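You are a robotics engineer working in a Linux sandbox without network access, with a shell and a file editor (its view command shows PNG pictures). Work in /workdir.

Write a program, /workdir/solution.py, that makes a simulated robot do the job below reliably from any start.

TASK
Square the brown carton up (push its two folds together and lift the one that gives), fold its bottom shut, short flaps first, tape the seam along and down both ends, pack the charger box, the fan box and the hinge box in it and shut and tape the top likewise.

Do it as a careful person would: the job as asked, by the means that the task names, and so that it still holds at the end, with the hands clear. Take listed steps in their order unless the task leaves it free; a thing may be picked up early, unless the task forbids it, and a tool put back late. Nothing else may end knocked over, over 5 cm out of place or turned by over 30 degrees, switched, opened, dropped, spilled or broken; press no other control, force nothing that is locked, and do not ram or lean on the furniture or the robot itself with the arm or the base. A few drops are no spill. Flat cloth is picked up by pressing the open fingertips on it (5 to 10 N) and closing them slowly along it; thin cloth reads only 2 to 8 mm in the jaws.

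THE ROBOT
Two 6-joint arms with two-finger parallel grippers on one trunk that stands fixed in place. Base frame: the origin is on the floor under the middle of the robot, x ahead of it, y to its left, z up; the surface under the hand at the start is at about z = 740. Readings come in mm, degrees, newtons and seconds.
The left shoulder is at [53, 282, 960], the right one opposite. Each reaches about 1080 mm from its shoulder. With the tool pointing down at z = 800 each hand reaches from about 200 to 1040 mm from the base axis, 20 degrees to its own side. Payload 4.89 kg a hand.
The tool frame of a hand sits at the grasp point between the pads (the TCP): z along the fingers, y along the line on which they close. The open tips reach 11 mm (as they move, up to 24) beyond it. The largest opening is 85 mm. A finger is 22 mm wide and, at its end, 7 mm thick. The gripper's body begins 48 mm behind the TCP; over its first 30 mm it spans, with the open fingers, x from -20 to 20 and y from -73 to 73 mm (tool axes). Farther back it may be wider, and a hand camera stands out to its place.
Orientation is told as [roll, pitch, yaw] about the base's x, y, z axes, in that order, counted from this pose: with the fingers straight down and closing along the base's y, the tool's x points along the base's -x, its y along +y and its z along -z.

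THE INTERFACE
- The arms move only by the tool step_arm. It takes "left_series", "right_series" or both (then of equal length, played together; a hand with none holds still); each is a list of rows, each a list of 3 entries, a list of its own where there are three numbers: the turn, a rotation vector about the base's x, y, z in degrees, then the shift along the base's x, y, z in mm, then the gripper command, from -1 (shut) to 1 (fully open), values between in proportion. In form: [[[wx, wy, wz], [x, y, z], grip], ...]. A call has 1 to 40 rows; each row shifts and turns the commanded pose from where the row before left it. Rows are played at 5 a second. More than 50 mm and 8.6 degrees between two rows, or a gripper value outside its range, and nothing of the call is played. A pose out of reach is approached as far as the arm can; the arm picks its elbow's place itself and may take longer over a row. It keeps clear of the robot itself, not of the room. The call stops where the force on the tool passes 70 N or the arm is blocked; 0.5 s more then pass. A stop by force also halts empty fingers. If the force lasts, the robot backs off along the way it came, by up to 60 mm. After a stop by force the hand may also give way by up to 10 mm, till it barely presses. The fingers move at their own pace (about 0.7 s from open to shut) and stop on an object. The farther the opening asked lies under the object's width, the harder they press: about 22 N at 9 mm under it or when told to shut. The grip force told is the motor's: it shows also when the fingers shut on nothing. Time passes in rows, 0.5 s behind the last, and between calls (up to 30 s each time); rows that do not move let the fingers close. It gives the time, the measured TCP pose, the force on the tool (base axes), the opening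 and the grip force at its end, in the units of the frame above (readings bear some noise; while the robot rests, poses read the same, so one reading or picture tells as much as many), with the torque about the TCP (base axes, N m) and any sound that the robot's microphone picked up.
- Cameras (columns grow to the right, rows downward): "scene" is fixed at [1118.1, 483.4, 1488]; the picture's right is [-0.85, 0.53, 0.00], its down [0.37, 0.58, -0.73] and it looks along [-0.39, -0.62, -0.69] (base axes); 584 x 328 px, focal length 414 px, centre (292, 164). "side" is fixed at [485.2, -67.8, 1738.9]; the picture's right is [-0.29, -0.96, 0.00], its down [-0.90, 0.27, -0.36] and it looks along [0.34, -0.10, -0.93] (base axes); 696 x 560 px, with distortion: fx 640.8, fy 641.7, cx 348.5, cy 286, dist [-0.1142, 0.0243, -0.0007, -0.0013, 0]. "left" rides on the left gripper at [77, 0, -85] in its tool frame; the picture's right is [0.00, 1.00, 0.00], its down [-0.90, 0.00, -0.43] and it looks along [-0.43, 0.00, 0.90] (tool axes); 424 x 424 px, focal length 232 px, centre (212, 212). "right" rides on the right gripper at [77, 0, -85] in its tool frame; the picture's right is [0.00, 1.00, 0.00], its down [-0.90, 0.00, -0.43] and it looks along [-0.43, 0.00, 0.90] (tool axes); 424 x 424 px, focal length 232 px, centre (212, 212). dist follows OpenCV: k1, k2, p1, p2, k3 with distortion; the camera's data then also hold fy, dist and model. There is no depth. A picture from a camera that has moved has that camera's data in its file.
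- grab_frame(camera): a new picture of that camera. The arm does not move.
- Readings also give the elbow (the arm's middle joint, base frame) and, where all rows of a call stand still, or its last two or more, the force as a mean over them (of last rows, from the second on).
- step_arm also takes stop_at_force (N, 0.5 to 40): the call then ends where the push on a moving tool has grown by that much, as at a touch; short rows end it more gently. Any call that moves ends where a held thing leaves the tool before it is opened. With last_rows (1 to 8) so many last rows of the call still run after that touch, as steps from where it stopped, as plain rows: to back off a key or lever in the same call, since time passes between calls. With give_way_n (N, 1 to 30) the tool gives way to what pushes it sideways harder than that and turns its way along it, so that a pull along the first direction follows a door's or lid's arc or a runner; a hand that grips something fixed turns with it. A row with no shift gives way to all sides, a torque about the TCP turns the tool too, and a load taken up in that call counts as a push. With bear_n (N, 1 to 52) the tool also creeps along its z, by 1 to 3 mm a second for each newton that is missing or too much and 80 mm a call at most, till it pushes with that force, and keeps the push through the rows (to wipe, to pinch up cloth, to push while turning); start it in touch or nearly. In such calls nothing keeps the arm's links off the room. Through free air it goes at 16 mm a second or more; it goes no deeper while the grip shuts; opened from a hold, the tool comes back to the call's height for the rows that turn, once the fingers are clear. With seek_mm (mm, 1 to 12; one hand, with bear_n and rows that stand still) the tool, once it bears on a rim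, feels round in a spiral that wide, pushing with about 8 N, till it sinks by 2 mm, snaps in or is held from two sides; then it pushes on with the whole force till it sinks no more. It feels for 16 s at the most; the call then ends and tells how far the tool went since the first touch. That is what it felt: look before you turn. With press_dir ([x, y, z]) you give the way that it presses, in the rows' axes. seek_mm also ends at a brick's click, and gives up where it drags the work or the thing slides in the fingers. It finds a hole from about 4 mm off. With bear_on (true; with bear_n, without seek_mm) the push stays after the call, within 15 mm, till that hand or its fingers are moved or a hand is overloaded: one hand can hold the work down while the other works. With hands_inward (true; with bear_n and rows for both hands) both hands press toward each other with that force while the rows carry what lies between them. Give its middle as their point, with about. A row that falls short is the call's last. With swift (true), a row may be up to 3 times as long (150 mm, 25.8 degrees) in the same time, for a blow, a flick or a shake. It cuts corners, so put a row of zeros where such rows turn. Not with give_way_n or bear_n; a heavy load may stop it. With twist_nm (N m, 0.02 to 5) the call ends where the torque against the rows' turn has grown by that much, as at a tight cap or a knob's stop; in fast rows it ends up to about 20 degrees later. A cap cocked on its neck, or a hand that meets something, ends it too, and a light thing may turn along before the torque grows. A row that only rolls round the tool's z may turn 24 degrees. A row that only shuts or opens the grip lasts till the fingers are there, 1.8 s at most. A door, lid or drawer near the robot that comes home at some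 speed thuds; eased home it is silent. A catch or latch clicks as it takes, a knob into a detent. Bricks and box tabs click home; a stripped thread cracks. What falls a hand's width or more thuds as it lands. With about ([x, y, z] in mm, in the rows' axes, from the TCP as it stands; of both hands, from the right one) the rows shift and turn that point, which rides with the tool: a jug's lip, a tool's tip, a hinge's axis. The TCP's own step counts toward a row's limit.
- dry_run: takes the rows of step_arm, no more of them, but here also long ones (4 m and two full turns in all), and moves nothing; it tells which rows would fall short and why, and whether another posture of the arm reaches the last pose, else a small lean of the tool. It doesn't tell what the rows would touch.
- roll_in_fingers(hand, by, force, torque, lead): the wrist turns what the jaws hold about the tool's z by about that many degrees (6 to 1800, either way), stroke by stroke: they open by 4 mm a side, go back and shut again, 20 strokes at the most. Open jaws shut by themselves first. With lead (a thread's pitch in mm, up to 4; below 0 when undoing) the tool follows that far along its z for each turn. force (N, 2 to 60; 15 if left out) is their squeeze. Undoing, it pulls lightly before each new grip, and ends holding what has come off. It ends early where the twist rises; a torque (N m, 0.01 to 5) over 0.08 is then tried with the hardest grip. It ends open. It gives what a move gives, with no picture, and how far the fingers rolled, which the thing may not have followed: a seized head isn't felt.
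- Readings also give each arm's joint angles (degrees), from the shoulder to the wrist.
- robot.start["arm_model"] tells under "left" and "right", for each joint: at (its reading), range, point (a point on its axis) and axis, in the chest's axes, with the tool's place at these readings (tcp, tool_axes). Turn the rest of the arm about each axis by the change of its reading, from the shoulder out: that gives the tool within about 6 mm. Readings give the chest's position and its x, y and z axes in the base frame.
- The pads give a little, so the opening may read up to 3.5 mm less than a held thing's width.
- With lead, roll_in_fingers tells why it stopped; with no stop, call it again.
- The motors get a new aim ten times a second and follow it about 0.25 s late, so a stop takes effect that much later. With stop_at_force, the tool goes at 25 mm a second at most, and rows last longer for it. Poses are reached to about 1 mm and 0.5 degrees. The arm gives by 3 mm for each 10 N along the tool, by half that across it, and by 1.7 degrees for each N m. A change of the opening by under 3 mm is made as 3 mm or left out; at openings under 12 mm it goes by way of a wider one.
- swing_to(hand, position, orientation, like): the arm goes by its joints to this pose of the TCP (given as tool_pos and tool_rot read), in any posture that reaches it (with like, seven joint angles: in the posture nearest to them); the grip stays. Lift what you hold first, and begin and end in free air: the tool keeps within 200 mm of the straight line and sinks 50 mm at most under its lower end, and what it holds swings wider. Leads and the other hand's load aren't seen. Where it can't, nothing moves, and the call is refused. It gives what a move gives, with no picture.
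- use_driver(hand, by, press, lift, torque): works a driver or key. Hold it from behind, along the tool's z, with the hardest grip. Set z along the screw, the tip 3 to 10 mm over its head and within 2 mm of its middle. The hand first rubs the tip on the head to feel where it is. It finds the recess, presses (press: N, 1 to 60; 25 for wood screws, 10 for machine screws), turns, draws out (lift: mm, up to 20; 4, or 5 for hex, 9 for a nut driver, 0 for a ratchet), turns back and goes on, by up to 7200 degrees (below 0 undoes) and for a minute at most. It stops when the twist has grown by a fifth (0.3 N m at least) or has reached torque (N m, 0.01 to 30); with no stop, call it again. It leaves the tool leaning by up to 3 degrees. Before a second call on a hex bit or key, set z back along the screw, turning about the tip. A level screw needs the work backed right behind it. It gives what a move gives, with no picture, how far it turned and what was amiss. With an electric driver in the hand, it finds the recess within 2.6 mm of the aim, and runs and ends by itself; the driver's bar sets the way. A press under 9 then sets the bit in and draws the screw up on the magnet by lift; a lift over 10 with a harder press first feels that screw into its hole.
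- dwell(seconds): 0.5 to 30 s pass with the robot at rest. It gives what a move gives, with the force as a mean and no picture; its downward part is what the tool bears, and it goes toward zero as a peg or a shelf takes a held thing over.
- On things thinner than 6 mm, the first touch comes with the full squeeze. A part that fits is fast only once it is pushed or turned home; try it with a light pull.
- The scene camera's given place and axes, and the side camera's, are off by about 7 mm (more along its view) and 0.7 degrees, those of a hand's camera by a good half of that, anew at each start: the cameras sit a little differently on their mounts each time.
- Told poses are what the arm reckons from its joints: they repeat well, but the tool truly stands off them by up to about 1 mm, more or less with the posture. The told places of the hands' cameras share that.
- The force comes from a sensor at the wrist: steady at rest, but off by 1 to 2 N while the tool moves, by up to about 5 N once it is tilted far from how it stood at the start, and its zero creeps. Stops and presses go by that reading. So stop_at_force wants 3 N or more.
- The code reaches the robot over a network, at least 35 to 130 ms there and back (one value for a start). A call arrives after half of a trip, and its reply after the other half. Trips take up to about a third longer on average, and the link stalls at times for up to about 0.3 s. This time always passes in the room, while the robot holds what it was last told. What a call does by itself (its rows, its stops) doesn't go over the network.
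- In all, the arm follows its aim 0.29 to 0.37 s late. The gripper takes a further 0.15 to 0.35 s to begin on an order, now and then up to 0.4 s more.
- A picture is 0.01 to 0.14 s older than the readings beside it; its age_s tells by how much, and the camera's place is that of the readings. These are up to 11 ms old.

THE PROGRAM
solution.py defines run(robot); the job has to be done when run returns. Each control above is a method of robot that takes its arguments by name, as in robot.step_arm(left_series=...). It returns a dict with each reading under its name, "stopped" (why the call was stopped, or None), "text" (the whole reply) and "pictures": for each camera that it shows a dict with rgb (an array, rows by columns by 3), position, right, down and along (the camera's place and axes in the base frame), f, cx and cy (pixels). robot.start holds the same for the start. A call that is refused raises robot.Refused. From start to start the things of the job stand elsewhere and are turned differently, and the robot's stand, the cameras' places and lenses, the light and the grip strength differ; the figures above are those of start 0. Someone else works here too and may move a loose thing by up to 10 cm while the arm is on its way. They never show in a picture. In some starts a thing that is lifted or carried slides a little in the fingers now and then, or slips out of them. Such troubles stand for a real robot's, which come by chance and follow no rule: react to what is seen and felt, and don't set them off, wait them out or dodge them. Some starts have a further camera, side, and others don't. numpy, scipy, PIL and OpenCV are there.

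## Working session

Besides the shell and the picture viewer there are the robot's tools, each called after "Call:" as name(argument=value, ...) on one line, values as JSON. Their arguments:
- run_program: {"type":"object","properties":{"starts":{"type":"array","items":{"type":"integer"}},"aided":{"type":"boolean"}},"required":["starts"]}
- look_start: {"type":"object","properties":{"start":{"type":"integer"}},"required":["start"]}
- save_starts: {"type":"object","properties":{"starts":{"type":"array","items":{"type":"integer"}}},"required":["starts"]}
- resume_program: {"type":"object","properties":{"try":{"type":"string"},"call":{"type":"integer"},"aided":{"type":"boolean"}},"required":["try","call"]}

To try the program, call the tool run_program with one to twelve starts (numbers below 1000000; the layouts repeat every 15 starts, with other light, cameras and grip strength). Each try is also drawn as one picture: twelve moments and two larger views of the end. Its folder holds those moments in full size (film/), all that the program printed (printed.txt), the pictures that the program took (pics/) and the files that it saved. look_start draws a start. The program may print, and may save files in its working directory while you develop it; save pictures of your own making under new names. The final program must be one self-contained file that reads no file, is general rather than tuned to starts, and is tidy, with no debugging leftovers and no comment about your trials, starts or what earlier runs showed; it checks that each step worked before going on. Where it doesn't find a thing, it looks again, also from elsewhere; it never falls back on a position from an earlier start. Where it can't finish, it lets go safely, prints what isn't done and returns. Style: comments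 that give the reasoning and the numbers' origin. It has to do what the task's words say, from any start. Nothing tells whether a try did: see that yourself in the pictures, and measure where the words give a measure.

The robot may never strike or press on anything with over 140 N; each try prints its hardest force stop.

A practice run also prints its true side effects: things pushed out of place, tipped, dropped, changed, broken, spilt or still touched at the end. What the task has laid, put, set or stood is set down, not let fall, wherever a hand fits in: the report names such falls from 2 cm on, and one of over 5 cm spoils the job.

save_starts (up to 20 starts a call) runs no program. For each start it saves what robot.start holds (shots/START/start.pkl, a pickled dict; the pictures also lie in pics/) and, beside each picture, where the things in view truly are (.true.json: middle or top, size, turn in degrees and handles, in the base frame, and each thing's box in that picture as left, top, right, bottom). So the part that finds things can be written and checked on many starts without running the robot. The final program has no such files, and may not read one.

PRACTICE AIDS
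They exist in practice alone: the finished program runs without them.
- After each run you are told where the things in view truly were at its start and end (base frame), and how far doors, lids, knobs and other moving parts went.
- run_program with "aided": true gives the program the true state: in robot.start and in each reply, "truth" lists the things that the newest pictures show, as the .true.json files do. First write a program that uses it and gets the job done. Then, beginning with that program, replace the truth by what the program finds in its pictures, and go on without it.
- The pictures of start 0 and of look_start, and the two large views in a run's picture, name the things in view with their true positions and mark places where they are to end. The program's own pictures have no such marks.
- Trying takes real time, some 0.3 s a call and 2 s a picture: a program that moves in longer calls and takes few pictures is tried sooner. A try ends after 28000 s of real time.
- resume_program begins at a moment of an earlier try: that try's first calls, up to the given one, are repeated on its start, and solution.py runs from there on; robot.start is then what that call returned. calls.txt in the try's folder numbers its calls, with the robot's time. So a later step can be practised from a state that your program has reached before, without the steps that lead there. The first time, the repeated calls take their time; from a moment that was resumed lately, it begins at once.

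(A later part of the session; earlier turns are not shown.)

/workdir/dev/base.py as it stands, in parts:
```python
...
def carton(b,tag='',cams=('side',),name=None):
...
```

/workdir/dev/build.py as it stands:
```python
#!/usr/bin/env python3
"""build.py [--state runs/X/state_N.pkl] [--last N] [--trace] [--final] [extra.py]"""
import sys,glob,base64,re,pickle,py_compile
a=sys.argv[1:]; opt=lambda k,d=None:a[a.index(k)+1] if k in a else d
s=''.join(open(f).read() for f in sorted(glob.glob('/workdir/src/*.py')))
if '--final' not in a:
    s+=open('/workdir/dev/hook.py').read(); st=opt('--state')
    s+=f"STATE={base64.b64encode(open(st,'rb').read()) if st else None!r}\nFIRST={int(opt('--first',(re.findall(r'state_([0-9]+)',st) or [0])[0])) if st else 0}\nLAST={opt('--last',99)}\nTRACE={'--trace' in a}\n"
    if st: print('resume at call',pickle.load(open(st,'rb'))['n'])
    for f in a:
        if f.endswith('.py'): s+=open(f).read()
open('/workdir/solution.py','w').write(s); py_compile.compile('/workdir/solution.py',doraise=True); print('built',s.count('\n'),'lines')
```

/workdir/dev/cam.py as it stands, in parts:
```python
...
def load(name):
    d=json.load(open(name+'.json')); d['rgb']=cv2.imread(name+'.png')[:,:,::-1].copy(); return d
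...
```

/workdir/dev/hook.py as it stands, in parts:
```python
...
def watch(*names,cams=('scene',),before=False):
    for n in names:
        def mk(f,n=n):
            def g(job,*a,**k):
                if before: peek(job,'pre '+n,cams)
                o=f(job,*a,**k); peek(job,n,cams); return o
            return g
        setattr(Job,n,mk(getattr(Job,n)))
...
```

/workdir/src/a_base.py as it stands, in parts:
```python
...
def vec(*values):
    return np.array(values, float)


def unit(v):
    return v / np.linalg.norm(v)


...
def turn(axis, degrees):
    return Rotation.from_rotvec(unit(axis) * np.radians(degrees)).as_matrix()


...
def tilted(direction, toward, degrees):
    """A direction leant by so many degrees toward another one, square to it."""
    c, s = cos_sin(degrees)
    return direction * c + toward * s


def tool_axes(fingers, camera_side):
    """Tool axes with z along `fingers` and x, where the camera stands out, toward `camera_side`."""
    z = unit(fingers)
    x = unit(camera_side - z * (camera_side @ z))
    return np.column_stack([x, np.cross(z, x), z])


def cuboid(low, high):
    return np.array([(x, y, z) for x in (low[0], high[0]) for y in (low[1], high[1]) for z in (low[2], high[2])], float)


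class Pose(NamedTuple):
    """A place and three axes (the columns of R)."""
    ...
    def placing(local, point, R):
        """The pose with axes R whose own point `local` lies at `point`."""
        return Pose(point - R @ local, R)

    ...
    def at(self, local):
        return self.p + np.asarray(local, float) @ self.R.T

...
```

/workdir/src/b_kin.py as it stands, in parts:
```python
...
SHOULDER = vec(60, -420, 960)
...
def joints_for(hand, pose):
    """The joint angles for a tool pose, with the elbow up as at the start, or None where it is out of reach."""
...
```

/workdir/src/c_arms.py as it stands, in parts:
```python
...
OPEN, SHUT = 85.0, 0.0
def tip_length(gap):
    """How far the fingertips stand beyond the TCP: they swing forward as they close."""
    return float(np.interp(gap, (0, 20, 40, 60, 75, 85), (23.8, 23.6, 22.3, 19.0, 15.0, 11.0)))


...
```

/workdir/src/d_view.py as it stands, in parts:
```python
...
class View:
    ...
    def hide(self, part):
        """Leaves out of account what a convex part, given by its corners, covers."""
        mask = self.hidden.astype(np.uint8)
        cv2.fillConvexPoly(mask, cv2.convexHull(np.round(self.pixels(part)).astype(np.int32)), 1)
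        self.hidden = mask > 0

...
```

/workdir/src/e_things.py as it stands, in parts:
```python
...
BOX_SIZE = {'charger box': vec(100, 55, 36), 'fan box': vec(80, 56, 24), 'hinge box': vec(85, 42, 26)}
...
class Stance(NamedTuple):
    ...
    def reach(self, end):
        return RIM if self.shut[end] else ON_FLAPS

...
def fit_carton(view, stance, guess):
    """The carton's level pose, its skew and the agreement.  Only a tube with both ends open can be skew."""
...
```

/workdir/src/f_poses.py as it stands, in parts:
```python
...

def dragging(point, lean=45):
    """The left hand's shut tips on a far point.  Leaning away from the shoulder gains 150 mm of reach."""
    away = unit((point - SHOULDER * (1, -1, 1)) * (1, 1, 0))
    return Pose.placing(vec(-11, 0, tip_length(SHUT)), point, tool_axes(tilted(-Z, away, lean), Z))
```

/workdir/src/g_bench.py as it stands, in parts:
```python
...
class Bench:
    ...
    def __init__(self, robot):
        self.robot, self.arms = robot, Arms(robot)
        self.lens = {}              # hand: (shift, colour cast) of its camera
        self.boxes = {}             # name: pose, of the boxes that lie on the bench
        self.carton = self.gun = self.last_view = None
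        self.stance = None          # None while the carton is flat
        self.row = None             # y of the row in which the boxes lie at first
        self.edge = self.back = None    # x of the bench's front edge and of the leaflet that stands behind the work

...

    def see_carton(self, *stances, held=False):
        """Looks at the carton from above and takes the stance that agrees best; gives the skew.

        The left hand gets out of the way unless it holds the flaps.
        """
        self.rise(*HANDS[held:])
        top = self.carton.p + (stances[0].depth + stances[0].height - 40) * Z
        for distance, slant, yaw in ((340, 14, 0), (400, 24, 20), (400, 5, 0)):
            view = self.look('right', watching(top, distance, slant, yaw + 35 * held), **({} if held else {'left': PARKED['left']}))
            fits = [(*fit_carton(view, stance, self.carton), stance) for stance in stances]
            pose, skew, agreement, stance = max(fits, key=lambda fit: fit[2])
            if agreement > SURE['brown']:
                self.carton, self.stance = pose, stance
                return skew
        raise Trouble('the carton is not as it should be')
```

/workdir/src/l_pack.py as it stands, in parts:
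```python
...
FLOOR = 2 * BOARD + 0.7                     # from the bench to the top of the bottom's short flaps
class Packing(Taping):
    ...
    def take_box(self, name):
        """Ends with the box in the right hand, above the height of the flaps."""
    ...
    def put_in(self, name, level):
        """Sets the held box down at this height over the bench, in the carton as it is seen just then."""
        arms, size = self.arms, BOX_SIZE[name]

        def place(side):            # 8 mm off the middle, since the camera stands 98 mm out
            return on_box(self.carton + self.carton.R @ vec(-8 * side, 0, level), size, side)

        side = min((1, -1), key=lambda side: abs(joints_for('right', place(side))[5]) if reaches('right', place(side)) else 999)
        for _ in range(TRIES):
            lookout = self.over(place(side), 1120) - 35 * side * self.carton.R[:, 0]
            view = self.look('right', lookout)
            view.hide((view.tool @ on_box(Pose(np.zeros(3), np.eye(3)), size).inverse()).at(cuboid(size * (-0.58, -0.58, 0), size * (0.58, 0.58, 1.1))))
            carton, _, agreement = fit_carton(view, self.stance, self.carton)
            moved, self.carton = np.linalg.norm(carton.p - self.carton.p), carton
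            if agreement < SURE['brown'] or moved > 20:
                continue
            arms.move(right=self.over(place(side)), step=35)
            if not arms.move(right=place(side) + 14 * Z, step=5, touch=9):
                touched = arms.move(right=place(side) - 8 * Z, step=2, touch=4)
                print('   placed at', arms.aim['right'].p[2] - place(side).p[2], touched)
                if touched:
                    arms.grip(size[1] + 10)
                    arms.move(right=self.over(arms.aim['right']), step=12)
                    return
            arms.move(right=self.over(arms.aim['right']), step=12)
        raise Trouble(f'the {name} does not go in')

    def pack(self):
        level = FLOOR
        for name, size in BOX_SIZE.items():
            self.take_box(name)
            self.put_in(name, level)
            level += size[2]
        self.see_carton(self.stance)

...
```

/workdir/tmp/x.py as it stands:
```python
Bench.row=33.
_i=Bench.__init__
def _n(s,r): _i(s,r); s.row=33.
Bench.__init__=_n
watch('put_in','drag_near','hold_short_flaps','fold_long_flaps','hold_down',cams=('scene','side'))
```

```bash
cd /workdir && sed -n 232,254p runs/043_start3/calls.txt | cut -c1-200; ls runs/043_start3/pics | tail -22; python3 - <<'E'
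import json
for f in ['shots/3/pics/000_side.true.json','shots/3/pics/000_scene.true.json']:
    try:
        d=json.load(open(f))
        for t in d: print(t['name'],t.get('centre'),t.get('yaw'),t.get('size'))
        break
    except Exception as e: print(e)
E
cat dev/crop.py dev/mo.py
```

```text
232 500.1 s step_arm
233 503.2 s step_arm
234 505.5 s step_arm
235 508.6 s step_arm
236 509.7 s step_arm
237 511.5 s step_arm
238 516.6 s step_arm
239 517.7 s dwell
240 517.8 s grab_frame
241 518.0 s grab_frame
242 518.1 s grab_frame
243 523.3 s step_arm
244 525.6 s step_arm
245 527.7 s step_arm
246 530.6 s step_arm
247 532.4 s step_arm
248 534.1 s step_arm
249 540.0 s step_arm
250 541.1 s dwell
251 541.2 s grab_frame
252 541.5 s grab_frame
253 541.6 s grab_frame
254 545.1 s step_arm
274_side.json
274_side.png
283_left.json
283_left.png
284_scene.json
284_scene.png
285_side.json
285_side.png
294_left.json
294_left.png
295_scene.json
295_scene.png
296_side.json
296_side.png
299_right.json
299_right.png
306_right.json
306_right.png
309_right.json
309_right.png
312_right.json
312_right.png
string indices must be integers, not 'str'
string indices must be integers, not 'str'
#!/usr/bin/env python3
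"""crop.py out cols scale file:x0,y0,x1,y1 ..."""
import sys,cv2,numpy as np,os
out,n,sc=sys.argv[1],int(sys.argv[2]),float(sys.argv[3]); ims=[]
for a in sys.argv[4:]:
    f,r=a.split(':'); x0,y0,x1,y1=map(int,r.split(',')); im=cv2.imread(f)[y0:y1,x0:x1]
    im=cv2.resize(im,None,fx=sc,fy=sc,interpolation=cv2.INTER_CUBIC); im=(255*(im/255.)**0.7).astype(np.uint8); ims.append(im)
H=max(i.shape[0] for i in ims); W=max(i.shape[1] for i in ims)
ims=[cv2.copyMakeBorder(i,0,H-i.shape[0],0,W-i.shape[1],cv2.BORDER_CONSTANT) for i in ims]
while len(ims)%n: ims.append(np.zeros_like(ims[0]))
cv2.imwrite(out,np.vstack([np.hstack(ims[i:i+n]) for i in range(0,len(ims),n)]))
#!/usr/bin/env python3
"""mo.py out cols scale files... : montage"""
import sys,cv2,numpy as np,os
out,n,sc=sys.argv[1],int(sys.argv[2]),float(sys.argv[3]); fs=sys.argv[4:]
ims=[]
for f in fs:
    im=cv2.imread(f); im=cv2.resize(im,None,fx=sc,fy=sc,interpolation=cv2.INTER_CUBIC if sc>1 else cv2.INTER_AREA)
    m=im.mean()
    if m<110: im=(255*(im/255.)**0.75).astype(np.uint8)
    cv2.putText(im,os.path.basename(f)[:-4],(4,16),0,0.55,(0,255,0),1); ims.append(im)
H=max(i.shape[0] for i in ims); W=max(i.shape[1] for i in ims)
ims=[cv2.copyMakeBorder(i,0,H-i.shape[0],0,W-i.shape[1],cv2.BORDER_CONSTANT) for i in ims]
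while len(ims)%n: ims.append(np.zeros_like(ims[0]))
cv2.imwrite(out,np.vstack([np.hstack(ims[i:i+n]) for i in range(0,len(ims),n)]))
```

```bash
cd /workdir && ls runs/043_start3/pics | grep png | tr '\n' ' '; python3 dev/mo.py tmp/a.png 3 1.0 runs/043_start3/pics/299_right.png runs/043_start3/pics/306_right.png runs/043_start3/pics/283_left.png
```

```text
191_right.png 212_right.png 226_right.png 229_right.png 237_right.png 244_scene.png 245_side.png 254_left.png 255_scene.png 256_side.png 259_right.png 266_right.png 273_scene.png 274_side.png 283_left.png 284_scene.png 285_side.png 294_left.png 295_scene.png 296_side.png 299_right.png 306_right.png 309_right.png 312_right.png 
```

View /workdir/tmp/a.png

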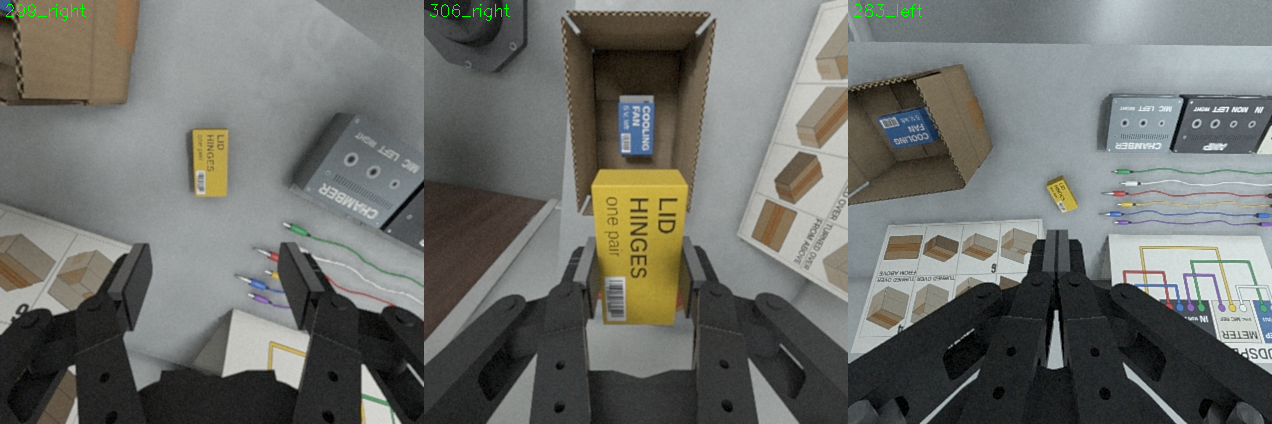

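```bash
cd /workdir && python3 - <<'E'
import re
def sub(f,a,b):
    s=open(f).read(); assert a in s,(f,a); open(f,'w').write(s.replace(a,b))
sub('src/f_poses.py','''def dragging(point, lean=45):
    """The left hand's shut tips on a far point.  Leaning away from the shoulder gains 150 mm of reach."""
    away = unit((point - SHOULDER * (1, -1, 1)) * (1, 1, 0))
    return Pose.placing(vec(-11, 0, tip_length(SHUT)), point, tool_axes(tilted(-Z, away, lean), Z))
''','''def dragging(point, roll):
    """The left hand's shut tips on a far point, the camera `roll` off the top.  Leaning away from the shoulder gains 150 mm."""
    away = unit((point - SHOULDER * (1, -1, 1)) * (1, 1, 0))
    axes = tool_axes(tilted(-Z, away, 45), Z) @ turn(Z, roll)
    return Pose.placing(vec(-11, -7 * np.sign(axes[2, 1].round(3)), tip_length(SHUT)), point, axes)
''')
sub('src/g_bench.py','''        self.row = None ''','''        self.filled = 0             # height of the stack in the carton
        self.row = None ''')
sub('src/g_bench.py','''            fits = [(*fit_carton(view, stance, self.carton), stance) for stance in stances]''','''            fits = [(*self.carton_in(view, stance), stance) for stance in stances]''')
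sub('src/g_bench.py','''    def see_carton(self''','''    def carton_in(self, view, stance):
        if self.filled and not stance.shut[1]:
            view.hide(self.carton.at(cuboid((-64, -34, 0), (64, 34, self.filled))))
        return fit_carton(view, stance, self.carton)

    def see_carton(self''')
sub('src/l_pack.py','''fit_carton(view, self.stance, self.carton)''','''self.carton_in(view, self.stance)''')
sub('src/l_pack.py','''        level = FLOOR
        for name, size in BOX_SIZE.items():
            self.take_box(name)
            self.put_in(name, level)
            level += size[2]
''','''        self.filled = FLOOR
        for name, size in BOX_SIZE.items():
            self.take_box(name)
            self.put_in(name, self.filled)
            self.filled += size[2]
''')
E
python3 - <<'E'
exec(open('/workdir/dev/v.py').read())
for p in [(1016,-70),(1016,60),(938,0),(1026,30),(950,69),(880,20)]:
    out=[]
    for roll in (-40,-25,-12,0,12,25,40):
        f=dragging(vec(*p,766),roll); g=f+vec(810-p[0],10-p[1],0)
        a,b=joints_for('left',f),joints_for('left',g)
        out.append(f"{roll}:"+('None' if a is None else f'{a[5]:.0f}/e{a[2]:.0f}')+'>'+('None' if b is None else f'{b[5]:.0f}'))
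    print(p,*out)
E
```

```text
(1016, -70) -40:None>-147 -25:None>-162 -12:-174/e4>-174 0:174/e6>173 12:162/e4>161 25:None>148 40:None>133
(1016, 60) -40:-147/e42>-141 -25:-161/e42>-156 -12:-174/e42>-169 0:173/e42>None 12:161/e42>167 25:148/e42>154 40:134/e42>139
(938, 0) -40:-147/e58>-145 -25:-162/e58>-160 -12:-175/e58>-173 0:173/e58>175 12:161/e58>162 25:148/e58>150 40:133/e58>135
(1026, 30) -40:-146/e33>-142 -25:-161/e33>-157 -12:-174/e33>-170 0:174/e33>None 12:161/e33>166 25:149/e33>153 40:134/e33>138
(950, 69) -40:-147/e63>-142 -25:-162/e63>-157 -12:-175/e63>-169 0:173/e63>None 12:161/e63>166 25:148/e63>153 40:133/e63>138
(880, 20) -40:-148/e74>-146 -25:-162/e74>-161 -12:None>-173 0:173/e74>174 12:160/e74>162 25:147/e74>149 40:133/e74>134
```

```bash
cd /workdir && python3 - <<'E'
def sub(f,a,b):
    s=open(f).read(); assert a in s,(f,a); open(f,'w').write(s.replace(a,b))
sub('src/f_poses.py','''def dragging(point, roll):
    """The left hand's shut tips on a far point, the camera `roll` off the top.  Leaning away from the shoulder gains 150 mm."""
    away = unit((point - SHOULDER * (1, -1, 1)) * (1, 1, 0))
    axes = tool_axes(tilted(-Z, away, 45), Z) @ turn(Z, roll)
''','''def dragging(point):
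    """The left hand's shut tips on a far point.  Leaning away from the shoulder gains 150 mm of reach.

    The camera is on top, but 15 degrees aside: right on top the wrist's roll is at its end.
    """
    away = unit((point - SHOULDER * (1, -1, 1)) * (1, 1, 0))
    axes = tool_axes(tilted(-Z, away, 45), Z) @ turn(Z, 15)
''')
sub('src/f_poses.py',"np.sign(axes[2, 1].round(3))","np.sign(axes[2, 1])")
open('tmp/x.py','w').write("watch('put_in','hold_short_flaps','fold_long_flaps','hold_down','lay_tape',cams=('scene','side'))\n")
E
python3 dev/build.py tmp/x.py
```

```text
built 1483 lines
```

Call:
run_program(starts=[3,0,1,2], aided=true)

```text
start 3: the program ran to its end; ended at 786 s after 364 calls; force stops 0; side effects: none; picture: runs/044_start3/film.png
truly, at the start (base frame, mm): brown carton middle [808.0, -178.0, 742.0], turned -115.0 degrees; charger box middle [686.0, 28.0, 758.0], turned -158.0 degrees; brown carton inside top [767.0, -159.0, 818.0], turned -115.0 degrees; fan box middle [855.0, 14.0, 752.0], turned -34.0 degrees; hinge box middle [1001.0, 53.0, 753.0], turned 27.0 degrees; brown carton back bottom flap middle [665.0, -277.0, 751.0], turned to 0.0 degrees (shut 90.0, open 0.0); brown carton back wall middle [745.0, -314.0, 751.0], turned to 178.0 degrees (shut 90.0, open 0.0); brown carton back top flap middle [826.0, -351.0, 751.0], turned to 0.0 degrees (shut 90.0, open 0.0); brown carton front bottom flap middle [727.0, -141.0, 742.0], turned to 0.0 degrees (shut 90.0, open 0.0); brown carton left bottom flap middle [745.0, -110.0, 748.0], turned to 0.0 degrees (shut 90.0, open 0.0); brown carton left wall middle [822.0, -146.0, 748.0], turned to 2.0 degrees (shut 90.0, open 0.0); green plug middle [836.0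, 160.0, 746.0], turned 1.0 degrees; brown carton front top flap middle [889.0, -215.0, 742.0], turned to 0.0 degrees (shut 90.0, open 0.0); white plug middle [866.0, 184.0, 746.0], turned 1.0 degrees; brown carton left top flap middle [900.0, -181.0, 748.0], turned to 0.0 degrees (shut 90.0, open 0.0)
truly, at the end (base frame, mm): brown carton middle [771.0, -167.0, 792.0], turned -41.0 degrees; charger box middle [730.0, -230.0, 765.0], turned 141.0 degrees; fan box middle [730.0, -231.0, 795.0], turned -39.0 degrees; hinge box middle [729.0, -229.0, 820.0], turned -40.0 degrees; brown carton front top flap middle [746.0, -196.0, 843.0], turned to 90.2 degrees (shut 90.0, open 0.0); brown carton back top flap middle [698.0, -256.0, 843.0], turned to 90.2 degrees (shut 90.0, open 0.0); brown carton left top flap middle [667.0, -176.0, 839.0], turned to 89.9 degrees (shut 90.0, open 0.0); brown carton right top flap middle [777.0, -275.0, 839.0], turned to 89.9 degrees (shut 90.0, open 0.0); brown carton back wall middle [672.0, -285.0, 792.0], turned to 91.5 degrees (shut 90.0, open 0.0); brown carton left wall middle [638.0, -152.0, 792.0], turned to 88.5 degrees (shut 90.0, open 0.0); brown carton right wall middle [806.0, -300.0, 792.0], turned to 88.5 degrees (shut 90.0, open 0.0); brown carton front bottom flap middle [746.0, -196.0, 742.0], turned to 90.0 degrees (shut 90.0, open 0.0); brown carton back bottom flap middle [698.0, -256.0, 742.0], turned to 90.0 degrees (shut 90.0, open 0.0); brown carton right bottom flap middle [777.0, -275.0, 745.0], turned to 89.7 degrees (shut 90.0, open 0.0); green plug middle [836.0, 160.0, 746.0], turned 1.0 degrees; white plug middle [866.0, 184.0, 746.0], turned 1.0 degrees
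truly, parts that move: brown carton back bottom flap turns from 90 (shut) to 0 (open) degrees: 0 at the start, 0 to 90.6 on the way, 90 at the end; brown carton back wall turns from 90 (shut) to 0 (open) degrees: 178 at the start, 45 to 178 on the way, 91.5 at the end; brown carton back top flap turns from 90 (shut) to 0 (open) degrees: 0 at the start, 0 to 90.3 on the way, 90.2 at the end; brown carton front bottom flap turns from 90 (shut) to 0 (open) degrees: 0 at the start, 0 to 90.5 on the way, 90 at the end; brown carton left bottom flap turns from 90 (shut) to 0 (open) degrees: 0 at the start, 0 to 156.2 on the way, 89.9 at the end; brown carton left wall turns from 90 (shut) to 0 (open) degrees: 2 at the start, 2 to 135 on the way, 88.5 at the end; brown carton front top flap turns from 90 (shut) to 0 (open) degrees: 0 at the start, 0 to 90.3 on the way, 90.2 at the end; brown carton left top flap turns from 90 (shut) to 0 (open) degrees: 0 at the start, 0 to 93.3 on the way, 89.9 at the end
=88 
  <fold_long_flaps> #284 t615 c[763.0, -176.0, 792.0] yaw-42.0 tilt90 kbf=90 ktf=1 kw=92 fbf=90 ftf=88 lbf=90 ltf=93 lw=88 rbf=90 rtf=93 rw=88 
  <fold_long_flaps> #292 t627 c[771.0, -167.0, 792.0] yaw-42.0 tilt90 kbf=90 ktf=84 kw=92 fbf=90 ftf=89 lbf=90 ltf=90 lw=88 rbf=90 rtf=90 rw=88 
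   #300 fit_carton Stance(standing=True, shut=(True, True)) (720,-224,-41.4) skew0.0 q0.89 true [ 721.5 -225.5  792. ] yaw -42.0 k91.5
  <hold_down> #302 t642 c[771.0, -167.0, 792.0] yaw-42.0 tilt90 kbf=90 ktf=90 kw=92 fbf=90 ftf=90 ltf=90 lw=88 rbf=90 rtf=90 rw=88 
== 8 #302 t642 carton (720,-224,-41.4)
   #305 search_bench red (753,-650,3.6) q0.90
   in hand [48.6 31.9  3.5] 0.991763364780541
   #320 >> heard: rip
   press [113.3   0.   -5.4] 105 -1.3 [6. 0. 0.]
   press [113.3   0.   -5.4] 105 -0.4 [4.3 0.  0. ]
   #322 >> heard: snap, rip
   press [113.3   0.   32.6] 105 -2.2 [4.3 0.  0. ]
   press [113.3   0.   32.6] 105 0.3 [1.5 0.  0. ]
   #324 >> heard: rip
   press [90.   0.  52.6] 85 -2.8 [1.5 0.  0. ]
   press [90.   0.  52.6] 85 -1.0 [ 1.5  0.  -0.7]
   #327 >> heard: rip
   press [55.   0.  52.6] 85 -0.8 [ 1.5  0.  -0.7]
   #328 STOP stopped in row 1 (left hand): the held thing left the tool; the commanded pose is now the measured one
   press [55.   0.  52.6] 85 -3.2 [ 1.5  0.  -0.7]
   press [55.   0.  52.6] 85 -1.0 [ 1.5  0.  -1.5]
   #335 >> heard: rip
   press [10.   0.  52.6] 85 -0.5 [ 1.5  0.  -1.5]
   #336 >> heard: rip
   press [-40.    0.   52.6] 70 -3.4 [ 1.5  0.  -1.5]
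   press [-40.    0.   52.6] 70 -1.0 [ 1.5  0.  -2.5]
   #338 >> heard: rip, rip, rip
   press [-100.     0.    52.6] 40 -2.7 [ 1.5  0.  -2.5]
   press [-100.     0.    52.6] 40 -1.2 [ 1.5  0.  -4.6]
   #341 >> heard: rip
   press [-113.3    0.    42.6] 17 -2.4 [ 1.5  0.  -4.6]
   press [-113.3    0.    42.6] 17 -1.2 [ 2.7  0.  -4.6]
   press [-113.3    0.    42.6] 17 -0.6 [ 3.3  0.  -4.6]
   #344 >> heard: rip
   press [-113.3    0.    17.6] 17 -1.6 [ 3.3  0.  -4.6]
   press [-113.3    0.    17.6] 17 0.6 [ 4.1  0.  -4.6]
   #346 >> heard: rip, snap, rip
   press [-113.3    0.    -5.4] 17 -0.4 [ 4.1  0.  -4.6]
   #347 >> heard: snap
  <lay_tape> #350 t749 c[771.0, -167.0, 792.0] yaw-41.0 tilt90 kbf=90 ktf=90 kw=92 fbf=90 ftf=90 ltf=90 lw=88 rbf=90 rtf=90 rw=88 
   in hand [48.6 30.9  4.4] 0.9947601670992494
   #364 fit_carton Stance(standing=True, shut=(True, True)) (723,-227,-40.8) skew0.0 q0.95 true [ 721.5 -226.   792. ] yaw -41.0 k91.5
== 9 #364 t786 carton (723,-227,-40.8)

start 0: the program ran to its end; ended at 793 s after 371 calls; force stops 0; side effects: none; picture: runs/044_start0/film.png
truly, at the start (base frame, mm): brown carton middle [795.0, -165.0, 742.0], turned -90.0 degrees; charger box middle [682.0, 46.0, 758.0], turned 109.0 degrees; brown carton inside top [750.0, -165.0, 818.0], turned -90.0 degrees; fan box middle [1026.0, 4.0, 752.0], turned 82.0 degrees; hinge box middle [956.0, 53.0, 753.0], turned -87.0 degrees; brown carton back bottom flap middle [706.0, -315.0, 751.0], turned to 0.0 degrees (shut 90.0, open 0.0); brown carton back wall middle [795.0, -315.0, 751.0], turned to 178.0 degrees (shut 90.0, open 0.0); brown carton front bottom flap middle [706.0, -165.0, 742.0], turned to 0.0 degrees (shut 90.0, open 0.0);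 green plug middle [836.0, 160.0, 746.0], turned 1.0 degrees; brown carton left bottom flap middle [710.0, -130.0, 748.0], turned to 0.0 degrees (shut 90.0, open 0.0); white plug middle [866.0, 184.0, 746.0], turned 1.0 degrees; brown carton back top flap middle [884.0, -315.0, 751.0], turned to 0.0 degrees (shut 90.0, open 0.0); brown carton left wall middle [795.0, -130.0, 748.0], turned to 2.0 degrees (shut 90.0, open 0.0); red plug middle [894.0, 152.0, 747.0], turned 179.0 degrees; yellow plug middle [926.0, 184.0, 746.0], turned 1.0 degrees; brown carton front top flap middle [884.0, -165.0, 742.0], turned to 0.0 degrees (shut 90.0, open 0.0)
truly, at the end (base frame, mm): brown carton middle [774.0, -163.0, 792.0], turned -42.0 degrees; charger box middle [732.0, -227.0, 765.0], turned -40.0 degrees; fan box middle [730.0, -224.0, 795.0], turned -41.0 degrees; hinge box middle [731.0, -226.0, 820.0], turned 139.0 degrees; brown carton front top flap middle [748.0, -191.0, 843.0], turned to 90.3 degrees (shut 90.0, open 0.0); brown carton back top flap middle [699.0, -251.0, 843.0], turned to 90.2 degrees (shut 90.0, open 0.0); brown carton left top flap middle [669.0, -171.0, 839.0], turned to 90.0 degrees (shut 90.0, open 0.0); brown carton right top flap middle [777.0, -271.0, 839.0], turned to 90.0 degrees (shut 90.0, open 0.0); brown carton back wall middle [673.0, -279.0, 792.0], turned to 91.3 degrees (shut 90.0, open 0.0); brown carton left wall middle [641.0, -146.0, 792.0], turned to 88.6 degrees (shut 90.0, open 0.0); brown carton right wall middle [806.0, -296.0, 792.0], turned to 88.6 degrees (shut 90.0, open 0.0); brown carton front bottom flap middle [748.0, -191.0, 742.0], turned to 90.0 degrees (shut 90.0, open 0.0); brown carton back bottom flap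 middle [699.0, -251.0, 742.0], turned to 90.0 degrees (shut 90.0, open 0.0); brown carton left bottom flap middle [669.0, -171.0, 745.0], turned to 89.7 degrees (shut 90.0, open 0.0); brown carton right bottom flap middle [777.0, -271.0, 745.0], turned to 89.7 degrees (shut 90.0, open 0.0); green plug middle [836.0, 160.0, 746.0], turned 1.0 degrees
truly, parts that move: brown carton back bottom flap turns from 90 (shut) to 0 (open) degrees: 0 at the start, 0 to 90.5 on the way, 90 at the end; brown carton back wall turns from 90 (shut) to 0 (open) degrees: 178 at the start, 45 to 178 on the way, 91.3 at the end; brown carton front bottom flap turns from 90 (shut) to 0 (open) degrees: 0 at the start, 0 to 90.6 on the way, 90 at the end; brown carton left bottom flap turns from 90 (shut) to 0 (open) degrees: 0 at the start, 0 to 161.3 on the way, 89.7 at the end; brown carton back top flap turns from 90 (shut) to 0 (open) degrees: 0 at the start, -0.2 to 90.3 on the way, 90.2 at the end; brown carton left wall turns from 90 (shut) to 0 (open) degrees: 2 at the start, 2 to 135 on the way, 88.6 at the end; brown carton front top flap turns from 90 (shut) to 0 (open) degrees: 0 at the start, 0 to 90.3 on the way, 90.3 at the end; brown carton left top flap turns from 90 (shut) to 0 (open) degrees: 0 at the start, 0 to 93 on the way, 90 at the end
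[774.0, -163.0, 792.0] yaw-42.0 tilt90 kbf=90 ktf=85 kw=91 fbf=90 ftf=88 lbf=90 ltf=90 lw=89 rbf=90 rtf=90 rw=89 
   #304 fit_carton Stance(standing=True, shut=(True, True)) (720,-221,-42.2) skew0.0 q0.90 true [ 723.5 -221.   792. ] yaw -42.0 k91.3
  <hold_down> #306 t648 c[774.0, -163.0, 792.0] yaw-42.0 tilt90 kbf=90 ktf=89 kw=91 fbf=90 ftf=90 lbf=90 ltf=90 lw=89 rbf=90 rtf=90 rw=89 
== 8 #306 t648 carton (720,-221,-42.2)
   #309 search_bench red (721,-599,5.7) q0.89
   in hand [43.7 35.4  2.2] 0.9906889247545997
   press [113.3   0.   -5.4] 105 -2.1 [6. 0. 0.]
   #325 >> heard: rip
   press [113.3   0.   -5.4] 105 -1.5 [3.4 0.  0. ]
   press [113.3   0.   -5.4] 105 -0.7 [1.5 0.  0. ]
   #327 >> heard: snap, rip
   press [113.3   0.   32.6] 105 -1.4 [1.5 0.  0. ]
   press [113.3   0.   32.6] 105 -0.1 [-0.2  0.   0. ]
   #330 >> heard: rip, rip
   press [90.   0.  52.6] 85 -5.8 [-0.2  0.   0. ]
   press [90.   0.  52.6] 85 -2.5 [-0.2  0.  -1.5]
   press [90.   0.  52.6] 85 -2.5 [-0.2  0.  -2.1]
   press [90.   0.  52.6] 85 -0.4 [-0.2  0.  -2.8]
   #334 >> heard: rip
   press [55.   0.  52.6] 85 0.9 [-0.2  0.  -2.8]
   #335 STOP stopped in row 1 (left hand): the held thing left the tool; the commanded pose is now the measured one
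   press [55.   0.  52.6] 85 -0.3 [-0.2  0.  -2.8]
   #341 >> heard: rip
   press [10.   0.  52.6] 85 -0.3 [-0.2  0.  -2.8]
   #342 >> heard: rip, rip
   press [-40.    0.   52.6] 70 -1.8 [-0.2  0.  -2.8]
   press [-40.    0.   52.6] 70 -1.7 [-0.2  0.  -3.3]
   press [-40.    0.   52.6] 70 0.1 [-0.2  0.  -3.8]
   #345 >> heard: rip, rip
   press [-100.     0.    52.6] 40 -3.8 [-0.2  0.  -3.8]
   press [-100.     0.    52.6] 40 0.8 [-0.2  0.  -6.7]
   press [-113.3    0.    42.6] 17 -4.4 [-0.2  0.  -6.7]
   #349 >> heard: rip
   press [-113.3    0.    42.6] 17 0.8 [ 2.   0.  -6.7]
   #350 >> heard: rip
   press [-113.3    0.    17.6] 17 -0.7 [ 2.   0.  -6.7]
   #351 >> heard: rip, snap, rip
   press [-113.3    0.    -5.4] 17 -1.4 [ 2.   0.  -6.7]
   press [-113.3    0.    -5.4] 17 0.9 [ 2.7  0.  -6.7]
   press [-113.3    0.    -5.4] 17 -0.5 [ 2.2  0.  -6.7]
   #354 >> heard: snap
  <lay_tape> #357 t757 c[774.0, -163.0, 792.0] yaw-42.0 tilt90 kbf=90 ktf=90 kw=91 fbf=90 ftf=90 lbf=90 ltf=90 lw=89 rbf=90 rtf=90 rw=89 
   in hand [43.4 36.2  0.5] 0.9907659036376613
   #371 fit_carton Stance(standing=True, shut=(True, True)) (723,-223,-42.0) skew0.0 q0.95 true [ 723.5 -221.   792. ] yaw -42.0 k91.3
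== 9 #371 t793 carton (723,-223,-42.0)

start 1: the program ran to its end; ended at 5 s after 5 calls; force stops 0; side effects: none; picture: runs/044_start1/film.png
truly, at the start (base frame, mm): brown carton middle [761.0, -295.0, 742.0], turned -61.0 degrees; charger box middle [675.0, -76.0, 758.0], turned 147.0 degrees; brown carton inside top [722.0, -317.0, 818.0], turned -61.0 degrees; fan box middle [847.0, -52.0, 752.0], turned 57.0 degrees; hinge box middle [996.0, -64.0, 753.0], turned 143.0 degrees; brown carton left bottom flap middle [670.0, -306.0, 748.0], turned to 0.0 degrees (shut 90.0, open 0.0); brown carton front bottom flap middle [684.0, -338.0, 742.0], turned to 0.0 degrees (shut 90.0, open 0.0); brown carton back bottom flap middle [757.0, -469.0, 751.0], turned to 0.0 degrees (shut 90.0, open 0.0); brown carton left wall middle [744.0, -264.0, 748.0], turned to 2.0 degrees (shut 90.0, open 0.0); green plug middle [836.0, 60.0, 746.0], turned 1.0 degrees; white plug middle [866.0, 84.0, 746.0], turned 1.0 degrees; brown carton back wall middle [834.0, -426.0, 751.0], turned to 178.0 degrees (shut 90.0, open 0.0)
truly, at the end (base frame, mm): brown carton middle [761.0, -295.0, 742.0], turned -61.0 degrees; charger box middle [675.0, -76.0, 758.0], turned 147.0 degrees; brown carton inside top [722.0, -317.0, 818.0], turned -61.0 degrees; fan box middle [847.0, -52.0, 752.0], turned 57.0 degrees; hinge box middle [996.0, -64.0, 753.0], turned 143.0 degrees; brown carton back bottom flap middle [757.0, -469.0, 751.0], turned to 0.0 degrees (shut 90.0, open 0.0); brown carton front bottom flap middle [684.0, -338.0, 742.0], turned to 0.0 degrees (shut 90.0, open 0.0); brown carton left bottom flap middle [670.0, -306.0, 748.0],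 turned to 0.0 degrees (shut 90.0, open 0.0); brown carton back wall middle [834.0, -426.0, 751.0], turned to 178.0 degrees (shut 90.0, open 0.0); green plug middle [836.0, 60.0, 746.0], turned 1.0 degrees; brown carton left wall middle [744.0, -264.0, 748.0], turned to 2.0 degrees (shut 90.0, open 0.0)
truly, parts that move: brown carton left bottom flap turns from 90 (shut) to 0 (open) degrees: 0 at the start, 0 to 0 on the way, 0 at the end; brown carton front bottom flap turns from 90 (shut) to 0 (open) degrees: 0 at the start, 0 to 0 on the way, 0 at the end; brown carton back bottom flap turns from 90 (shut) to 0 (open) degrees: 0 at the start, 0 to 0 on the way, 0 at the end; brown carton left wall turns from 90 (shut) to 0 (open) degrees: 2 at the start, 2 to 2 on the way, 2 at the end; brown carton back wall turns from 90 (shut) to 0 (open) degrees: 178 at the start, 178 to 178 on the way, 178 at the end
   #5 search_bench brown (712,-200,-60.9) q0.97
   #5 search_bench red (714,-714,7.6) q0.93
   #5 search_bench white (676,-72,146.1) q0.96
   #5 search_bench blue (848,-49,57.1) q0.81
   #5 search_bench yellow (998,-62,148.4) q0.79
== 1 #5 t4 carton (712,-200,-60.9)
FAILED Trouble a pose is out of the left hand's reach #5 t4 travel:284 < slide_flat:884 < lay_out:899 < square_up:975 < run:1463

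start 2: the program ran to its end; ended at 49 s after 24 calls; force stops 1, the hardest at 83 N; side effects: carton right is still touched; carton left is still touched; picture: runs/044_start2/film.png
truly, at the start (base frame, mm): brown carton middle [795.0, -165.0, 742.0], turned -90.0 degrees; charger box middle [680.0, 5.0, 758.0], turned -7.0 degrees; brown carton inside top [750.0, -165.0, 818.0], turned -90.0 degrees; fan box middle [820.0, 25.0, 752.0], turned 0.0 degrees; hinge box middle [942.0, 69.0, 753.0], turned 162.0 degrees; brown carton back bottom flap middle [706.0, -315.0, 751.0], turned to 0.0 degrees (shut 90.0, open 0.0); brown carton right bottom flap middle [710.0, -350.0, 744.0], turned to -0.0 degrees (shut 90.0, open 0.0); green plug middle [836.0, 160.0, 746.0], turned 1.0 degrees; brown carton front bottom flap middle [706.0, -165.0, 742.0], turned to 0.0 degrees (shut 90.0, open 0.0); brown carton left bottom flap middle [710.0, -130.0, 748.0], turned to 0.0 degrees (shut 90.0, open 0.0); brown carton back wall middle [795.0, -315.0, 751.0], turned to 178.0 degrees (shut 90.0, open 0.0); white plug middle [866.0, 184.0, 746.0], turned 1.0 degrees; red plug middle [894.0, 152.0, 747.0], turned 179.0 degrees; yellow plug middle [926.0, 184.0, 746.0], turned 1.0 degrees; brown carton left wall middle [795.0, -130.0, 748.0], turned to 2.0 degrees (shut 90.0, open 0.0)
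truly, at the end (base frame, mm): brown carton middle [725.0, -171.0, 784.0], turned -81.0 degrees; charger box middle [680.0, 5.0, 758.0], turned -7.0 degrees; brown carton inside top [676.0, -150.0, 855.0], turned -81.0 degrees; fan box middle [820.0, 25.0, 752.0], turned 0.0 degrees; hinge box middle [942.0, 69.0, 753.0], turned 162.0 degrees; brown carton left wall middle [719.0, -137.0, 777.0], turned to 2.0 degrees (shut 90.0, open 0.0); brown carton right wall middle [753.0, -340.0, 855.0], turned to 2.0 degrees (shut 90.0, open 0.0); brown carton left bottom flap middle [635.0, -151.0, 776.0], turned to 0.0 degrees (shut 90.0, open 0.0); brown carton left top flap middle [803.0, -123.0, 777.0], turned to 0.0 degrees (shut 90.0, open 0.0); brown carton right bottom flap middle [669.0, -354.0, 854.0], turned to -0.0 degrees (shut 90.0, open 0.0); brown carton back wall middle [747.0, -305.0, 848.0], turned to 178.0 degrees (shut 90.0, open 0.0); brown carton right top flap middle [836.0, -326.0, 855.0], turned to -0.0 degrees (shut 90.0, open 0.0); brown carton front bottom flap middle [637.0, -186.0, 783.0], turned to 0.0 degrees (shut 90.0, open 0.0); brown carton front top flap middle [812.0, -157.0, 784.0], turned to 0.0 degrees (shut 90.0, open 0.0); brown carton back bottom flap middle [659.0, -320.0, 847.0], turned to 0.0 degrees (shut 90.0, open 0.0); brown carton back top flap middle [834.0, -291.0, 848.0], turned to 0.0 degrees (shut 90.0, open 0.0)
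truly, parts that move: brown carton back bottom flap turns from 90 (shut) to 0 (open) degrees: 0 at the start, 0 to 0 on the way, 0 at the end; brown carton right bottom flap turns from 90 (shut) to 0 (open) degrees: -0 at the start, -0 to -0 on the way, -0 at the end; brown carton front bottom flap turns from 90 (shut) to 0 (open) degrees: 0 at the start, 0 to 0 on the way, 0 at the end; brown carton left bottom flap turns from 90 (shut) to 0 (open) degrees: 0 at the start, 0 to 0 on the way, 0 at the end; brown carton back wall turns from 90 (shut) to 0 (open) degrees: 178 at the start, 178 to 178 on the way, 178 at the end; brown carton left wall turns from 90 (shut) to 0 (open) degrees: 2 at the start, 2 to 2 on the way, 2 at the end; brown carton left top flap turns from 90 (shut) to 0 (open) degrees: 0 at the start, 0 to 0 on the way, 0 at the end; brown carton back top flap turns from 90 (shut) to 0 (open) degrees: 0 at the start, 0 to 0 on the way, 0 at the end
   #5 search_bench brown (798,-61,-89.9) q0.96
   #5 search_bench red (719,-601,4.8) q0.92
   #5 search_bench white (679,7,173.4) q0.97
   #5 search_bench blue (820,27,-0.0) q0.87
   #5 search_bench yellow (941,71,165.8) q0.79
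== 1 #5 t4 carton (798,-61,-89.9)
   #14 search_bench brown (709,-73,-80.5) q0.97
   #24 STOP stopped in row 16 (left hand): the force on the tool passed its limit at 83 N (the readings are from after the stop); the commanded pose is now the measured one
FAILED Trouble stopped in row 16 (left hand): the force on the tool passed its limit at 83 N (the readings are from after the stop); the commanded pose is now the measured one #24 t49 move:259 < open_tube:937 < square_up:976 < run:1463
```

```bash
cd /workdir; cp -r src tmp/src_044; grep -n "heard\|press" runs/044_start3/printed.txt | head -50 | cut -c1-100; ls runs/044_start3/film
```

```text
20:   press [113.3   0.   -5.4] 105 -2.8 [6. 0. 0.]
21:   press [113.3   0.   -5.4] 105 -1.7 [2.4 0.  0. ]
22:   press [113.3   0.   -5.4] 105 -0.0 [0.3 0.  0. ]
23:   #111 >> heard: rip
24:   press [113.3   0.   32.6] 105 -0.7 [0.3 0.  0. ]
25:   #112 >> heard: rip
26:   #113 >> heard: rip
27:   press [90.   0.  52.6] 85 -2.9 [0.3 0.  0. ]
28:   press [90.   0.  52.6] 85 -0.8 [ 0.3  0.  -0.7]
29:   #115 >> heard: rip
30:   press [55.   0.  52.6] 85 -0.4 [ 0.3  0.  -0.7]
32:   press [55.   0.  52.6] 85 -2.7 [ 0.3  0.  -0.7]
33:   press [55.   0.  52.6] 85 -2.4 [ 0.3  0.  -1.4]
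34:   press [55.   0.  52.6] 85 -1.1 [ 0.3  0.  -2. ]
35:   #124 >> heard: rip, rip
36:   press [10.   0.  52.6] 85 -0.5 [ 0.3  0.  -2. ]
37:   #125 >> heard: rip, rip
38:   press [-40.    0.   52.6] 70 -2.5 [ 0.3  0.  -2. ]
39:   press [-40.    0.   52.6] 70 -0.4 [ 0.3  0.  -2.8]
40:   #127 >> heard: rip, rip
41:   press [-100.     0.    52.6] 40 -1.4 [ 0.3  0.  -2.8]
42:   #129 >> heard: rip
43:   press [-113.3    0.    42.6] 17 -1.9 [ 0.3  0.  -2.8]
44:   press [-113.3    0.    42.6] 17 -1.5 [ 1.2  0.  -2.8]
45:   press [-113.3    0.    42.6] 17 -0.4 [ 2.   0.  -2.8]
46:   #132 >> heard: rip
47:   press [-113.3    0.    17.6] 17 -0.4 [ 2.   0.  -2.8]
48:   #133 >> heard: rip
49:   press [-113.3    0.    -5.4] 17 -1.2 [ 2.   0.  -2.8]
50:   press [-113.3    0.    -5.4] 17 -0.4 [ 2.5  0.  -2.8]
51:   #135 >> heard: snap
86:   #320 >> heard: rip
87:   press [113.3   0.   -5.4] 105 -1.3 [6. 0. 0.]
88:   press [113.3   0.   -5.4] 105 -0.4 [4.3 0.  0. ]
89:   #322 >> heard: snap, rip
90:   press [113.3   0.   32.6] 105 -2.2 [4.3 0.  0. ]
91:   press [113.3   0.   32.6] 105 0.3 [1.5 0.  0. ]
92:   #324 >> heard: rip
93:   press [90.   0.  52.6] 85 -2.8 [1.5 0.  0. ]
94:   press [90.   0.  52.6] 85 -1.0 [ 1.5  0.  -0.7]
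95:   #327 >> heard: rip
96:   press [55.   0.  52.6] 85 -0.8 [ 1.5  0.  -0.7]
98:   press [55.   0.  52.6] 85 -3.2 [ 1.5  0.  -0.7]
99:   press [55.   0.  52.6] 85 -1.0 [ 1.5  0.  -1.5]
100:   #335 >> heard: rip
101:   press [10.   0.  52.6] 85 -0.5 [ 1.5  0.  -1.5]
102:   #336 >> heard: rip
103:   press [-40.    0.   52.6] 70 -3.4 [ 1.5  0.  -1.5]
104:   press [-40.    0.   52.6] 70 -1.0 [ 1.5  0.  -2.5]
105:   #338 >> heard: rip, rip, rip
00_0s.png
01_37s.png
02_89s.png
03_129s.png
04_184s.png
05_255s.png
06_306s.png
07_432s.png
08_559s.png
09_615s.png
10_678s.png
11_786s.png
```

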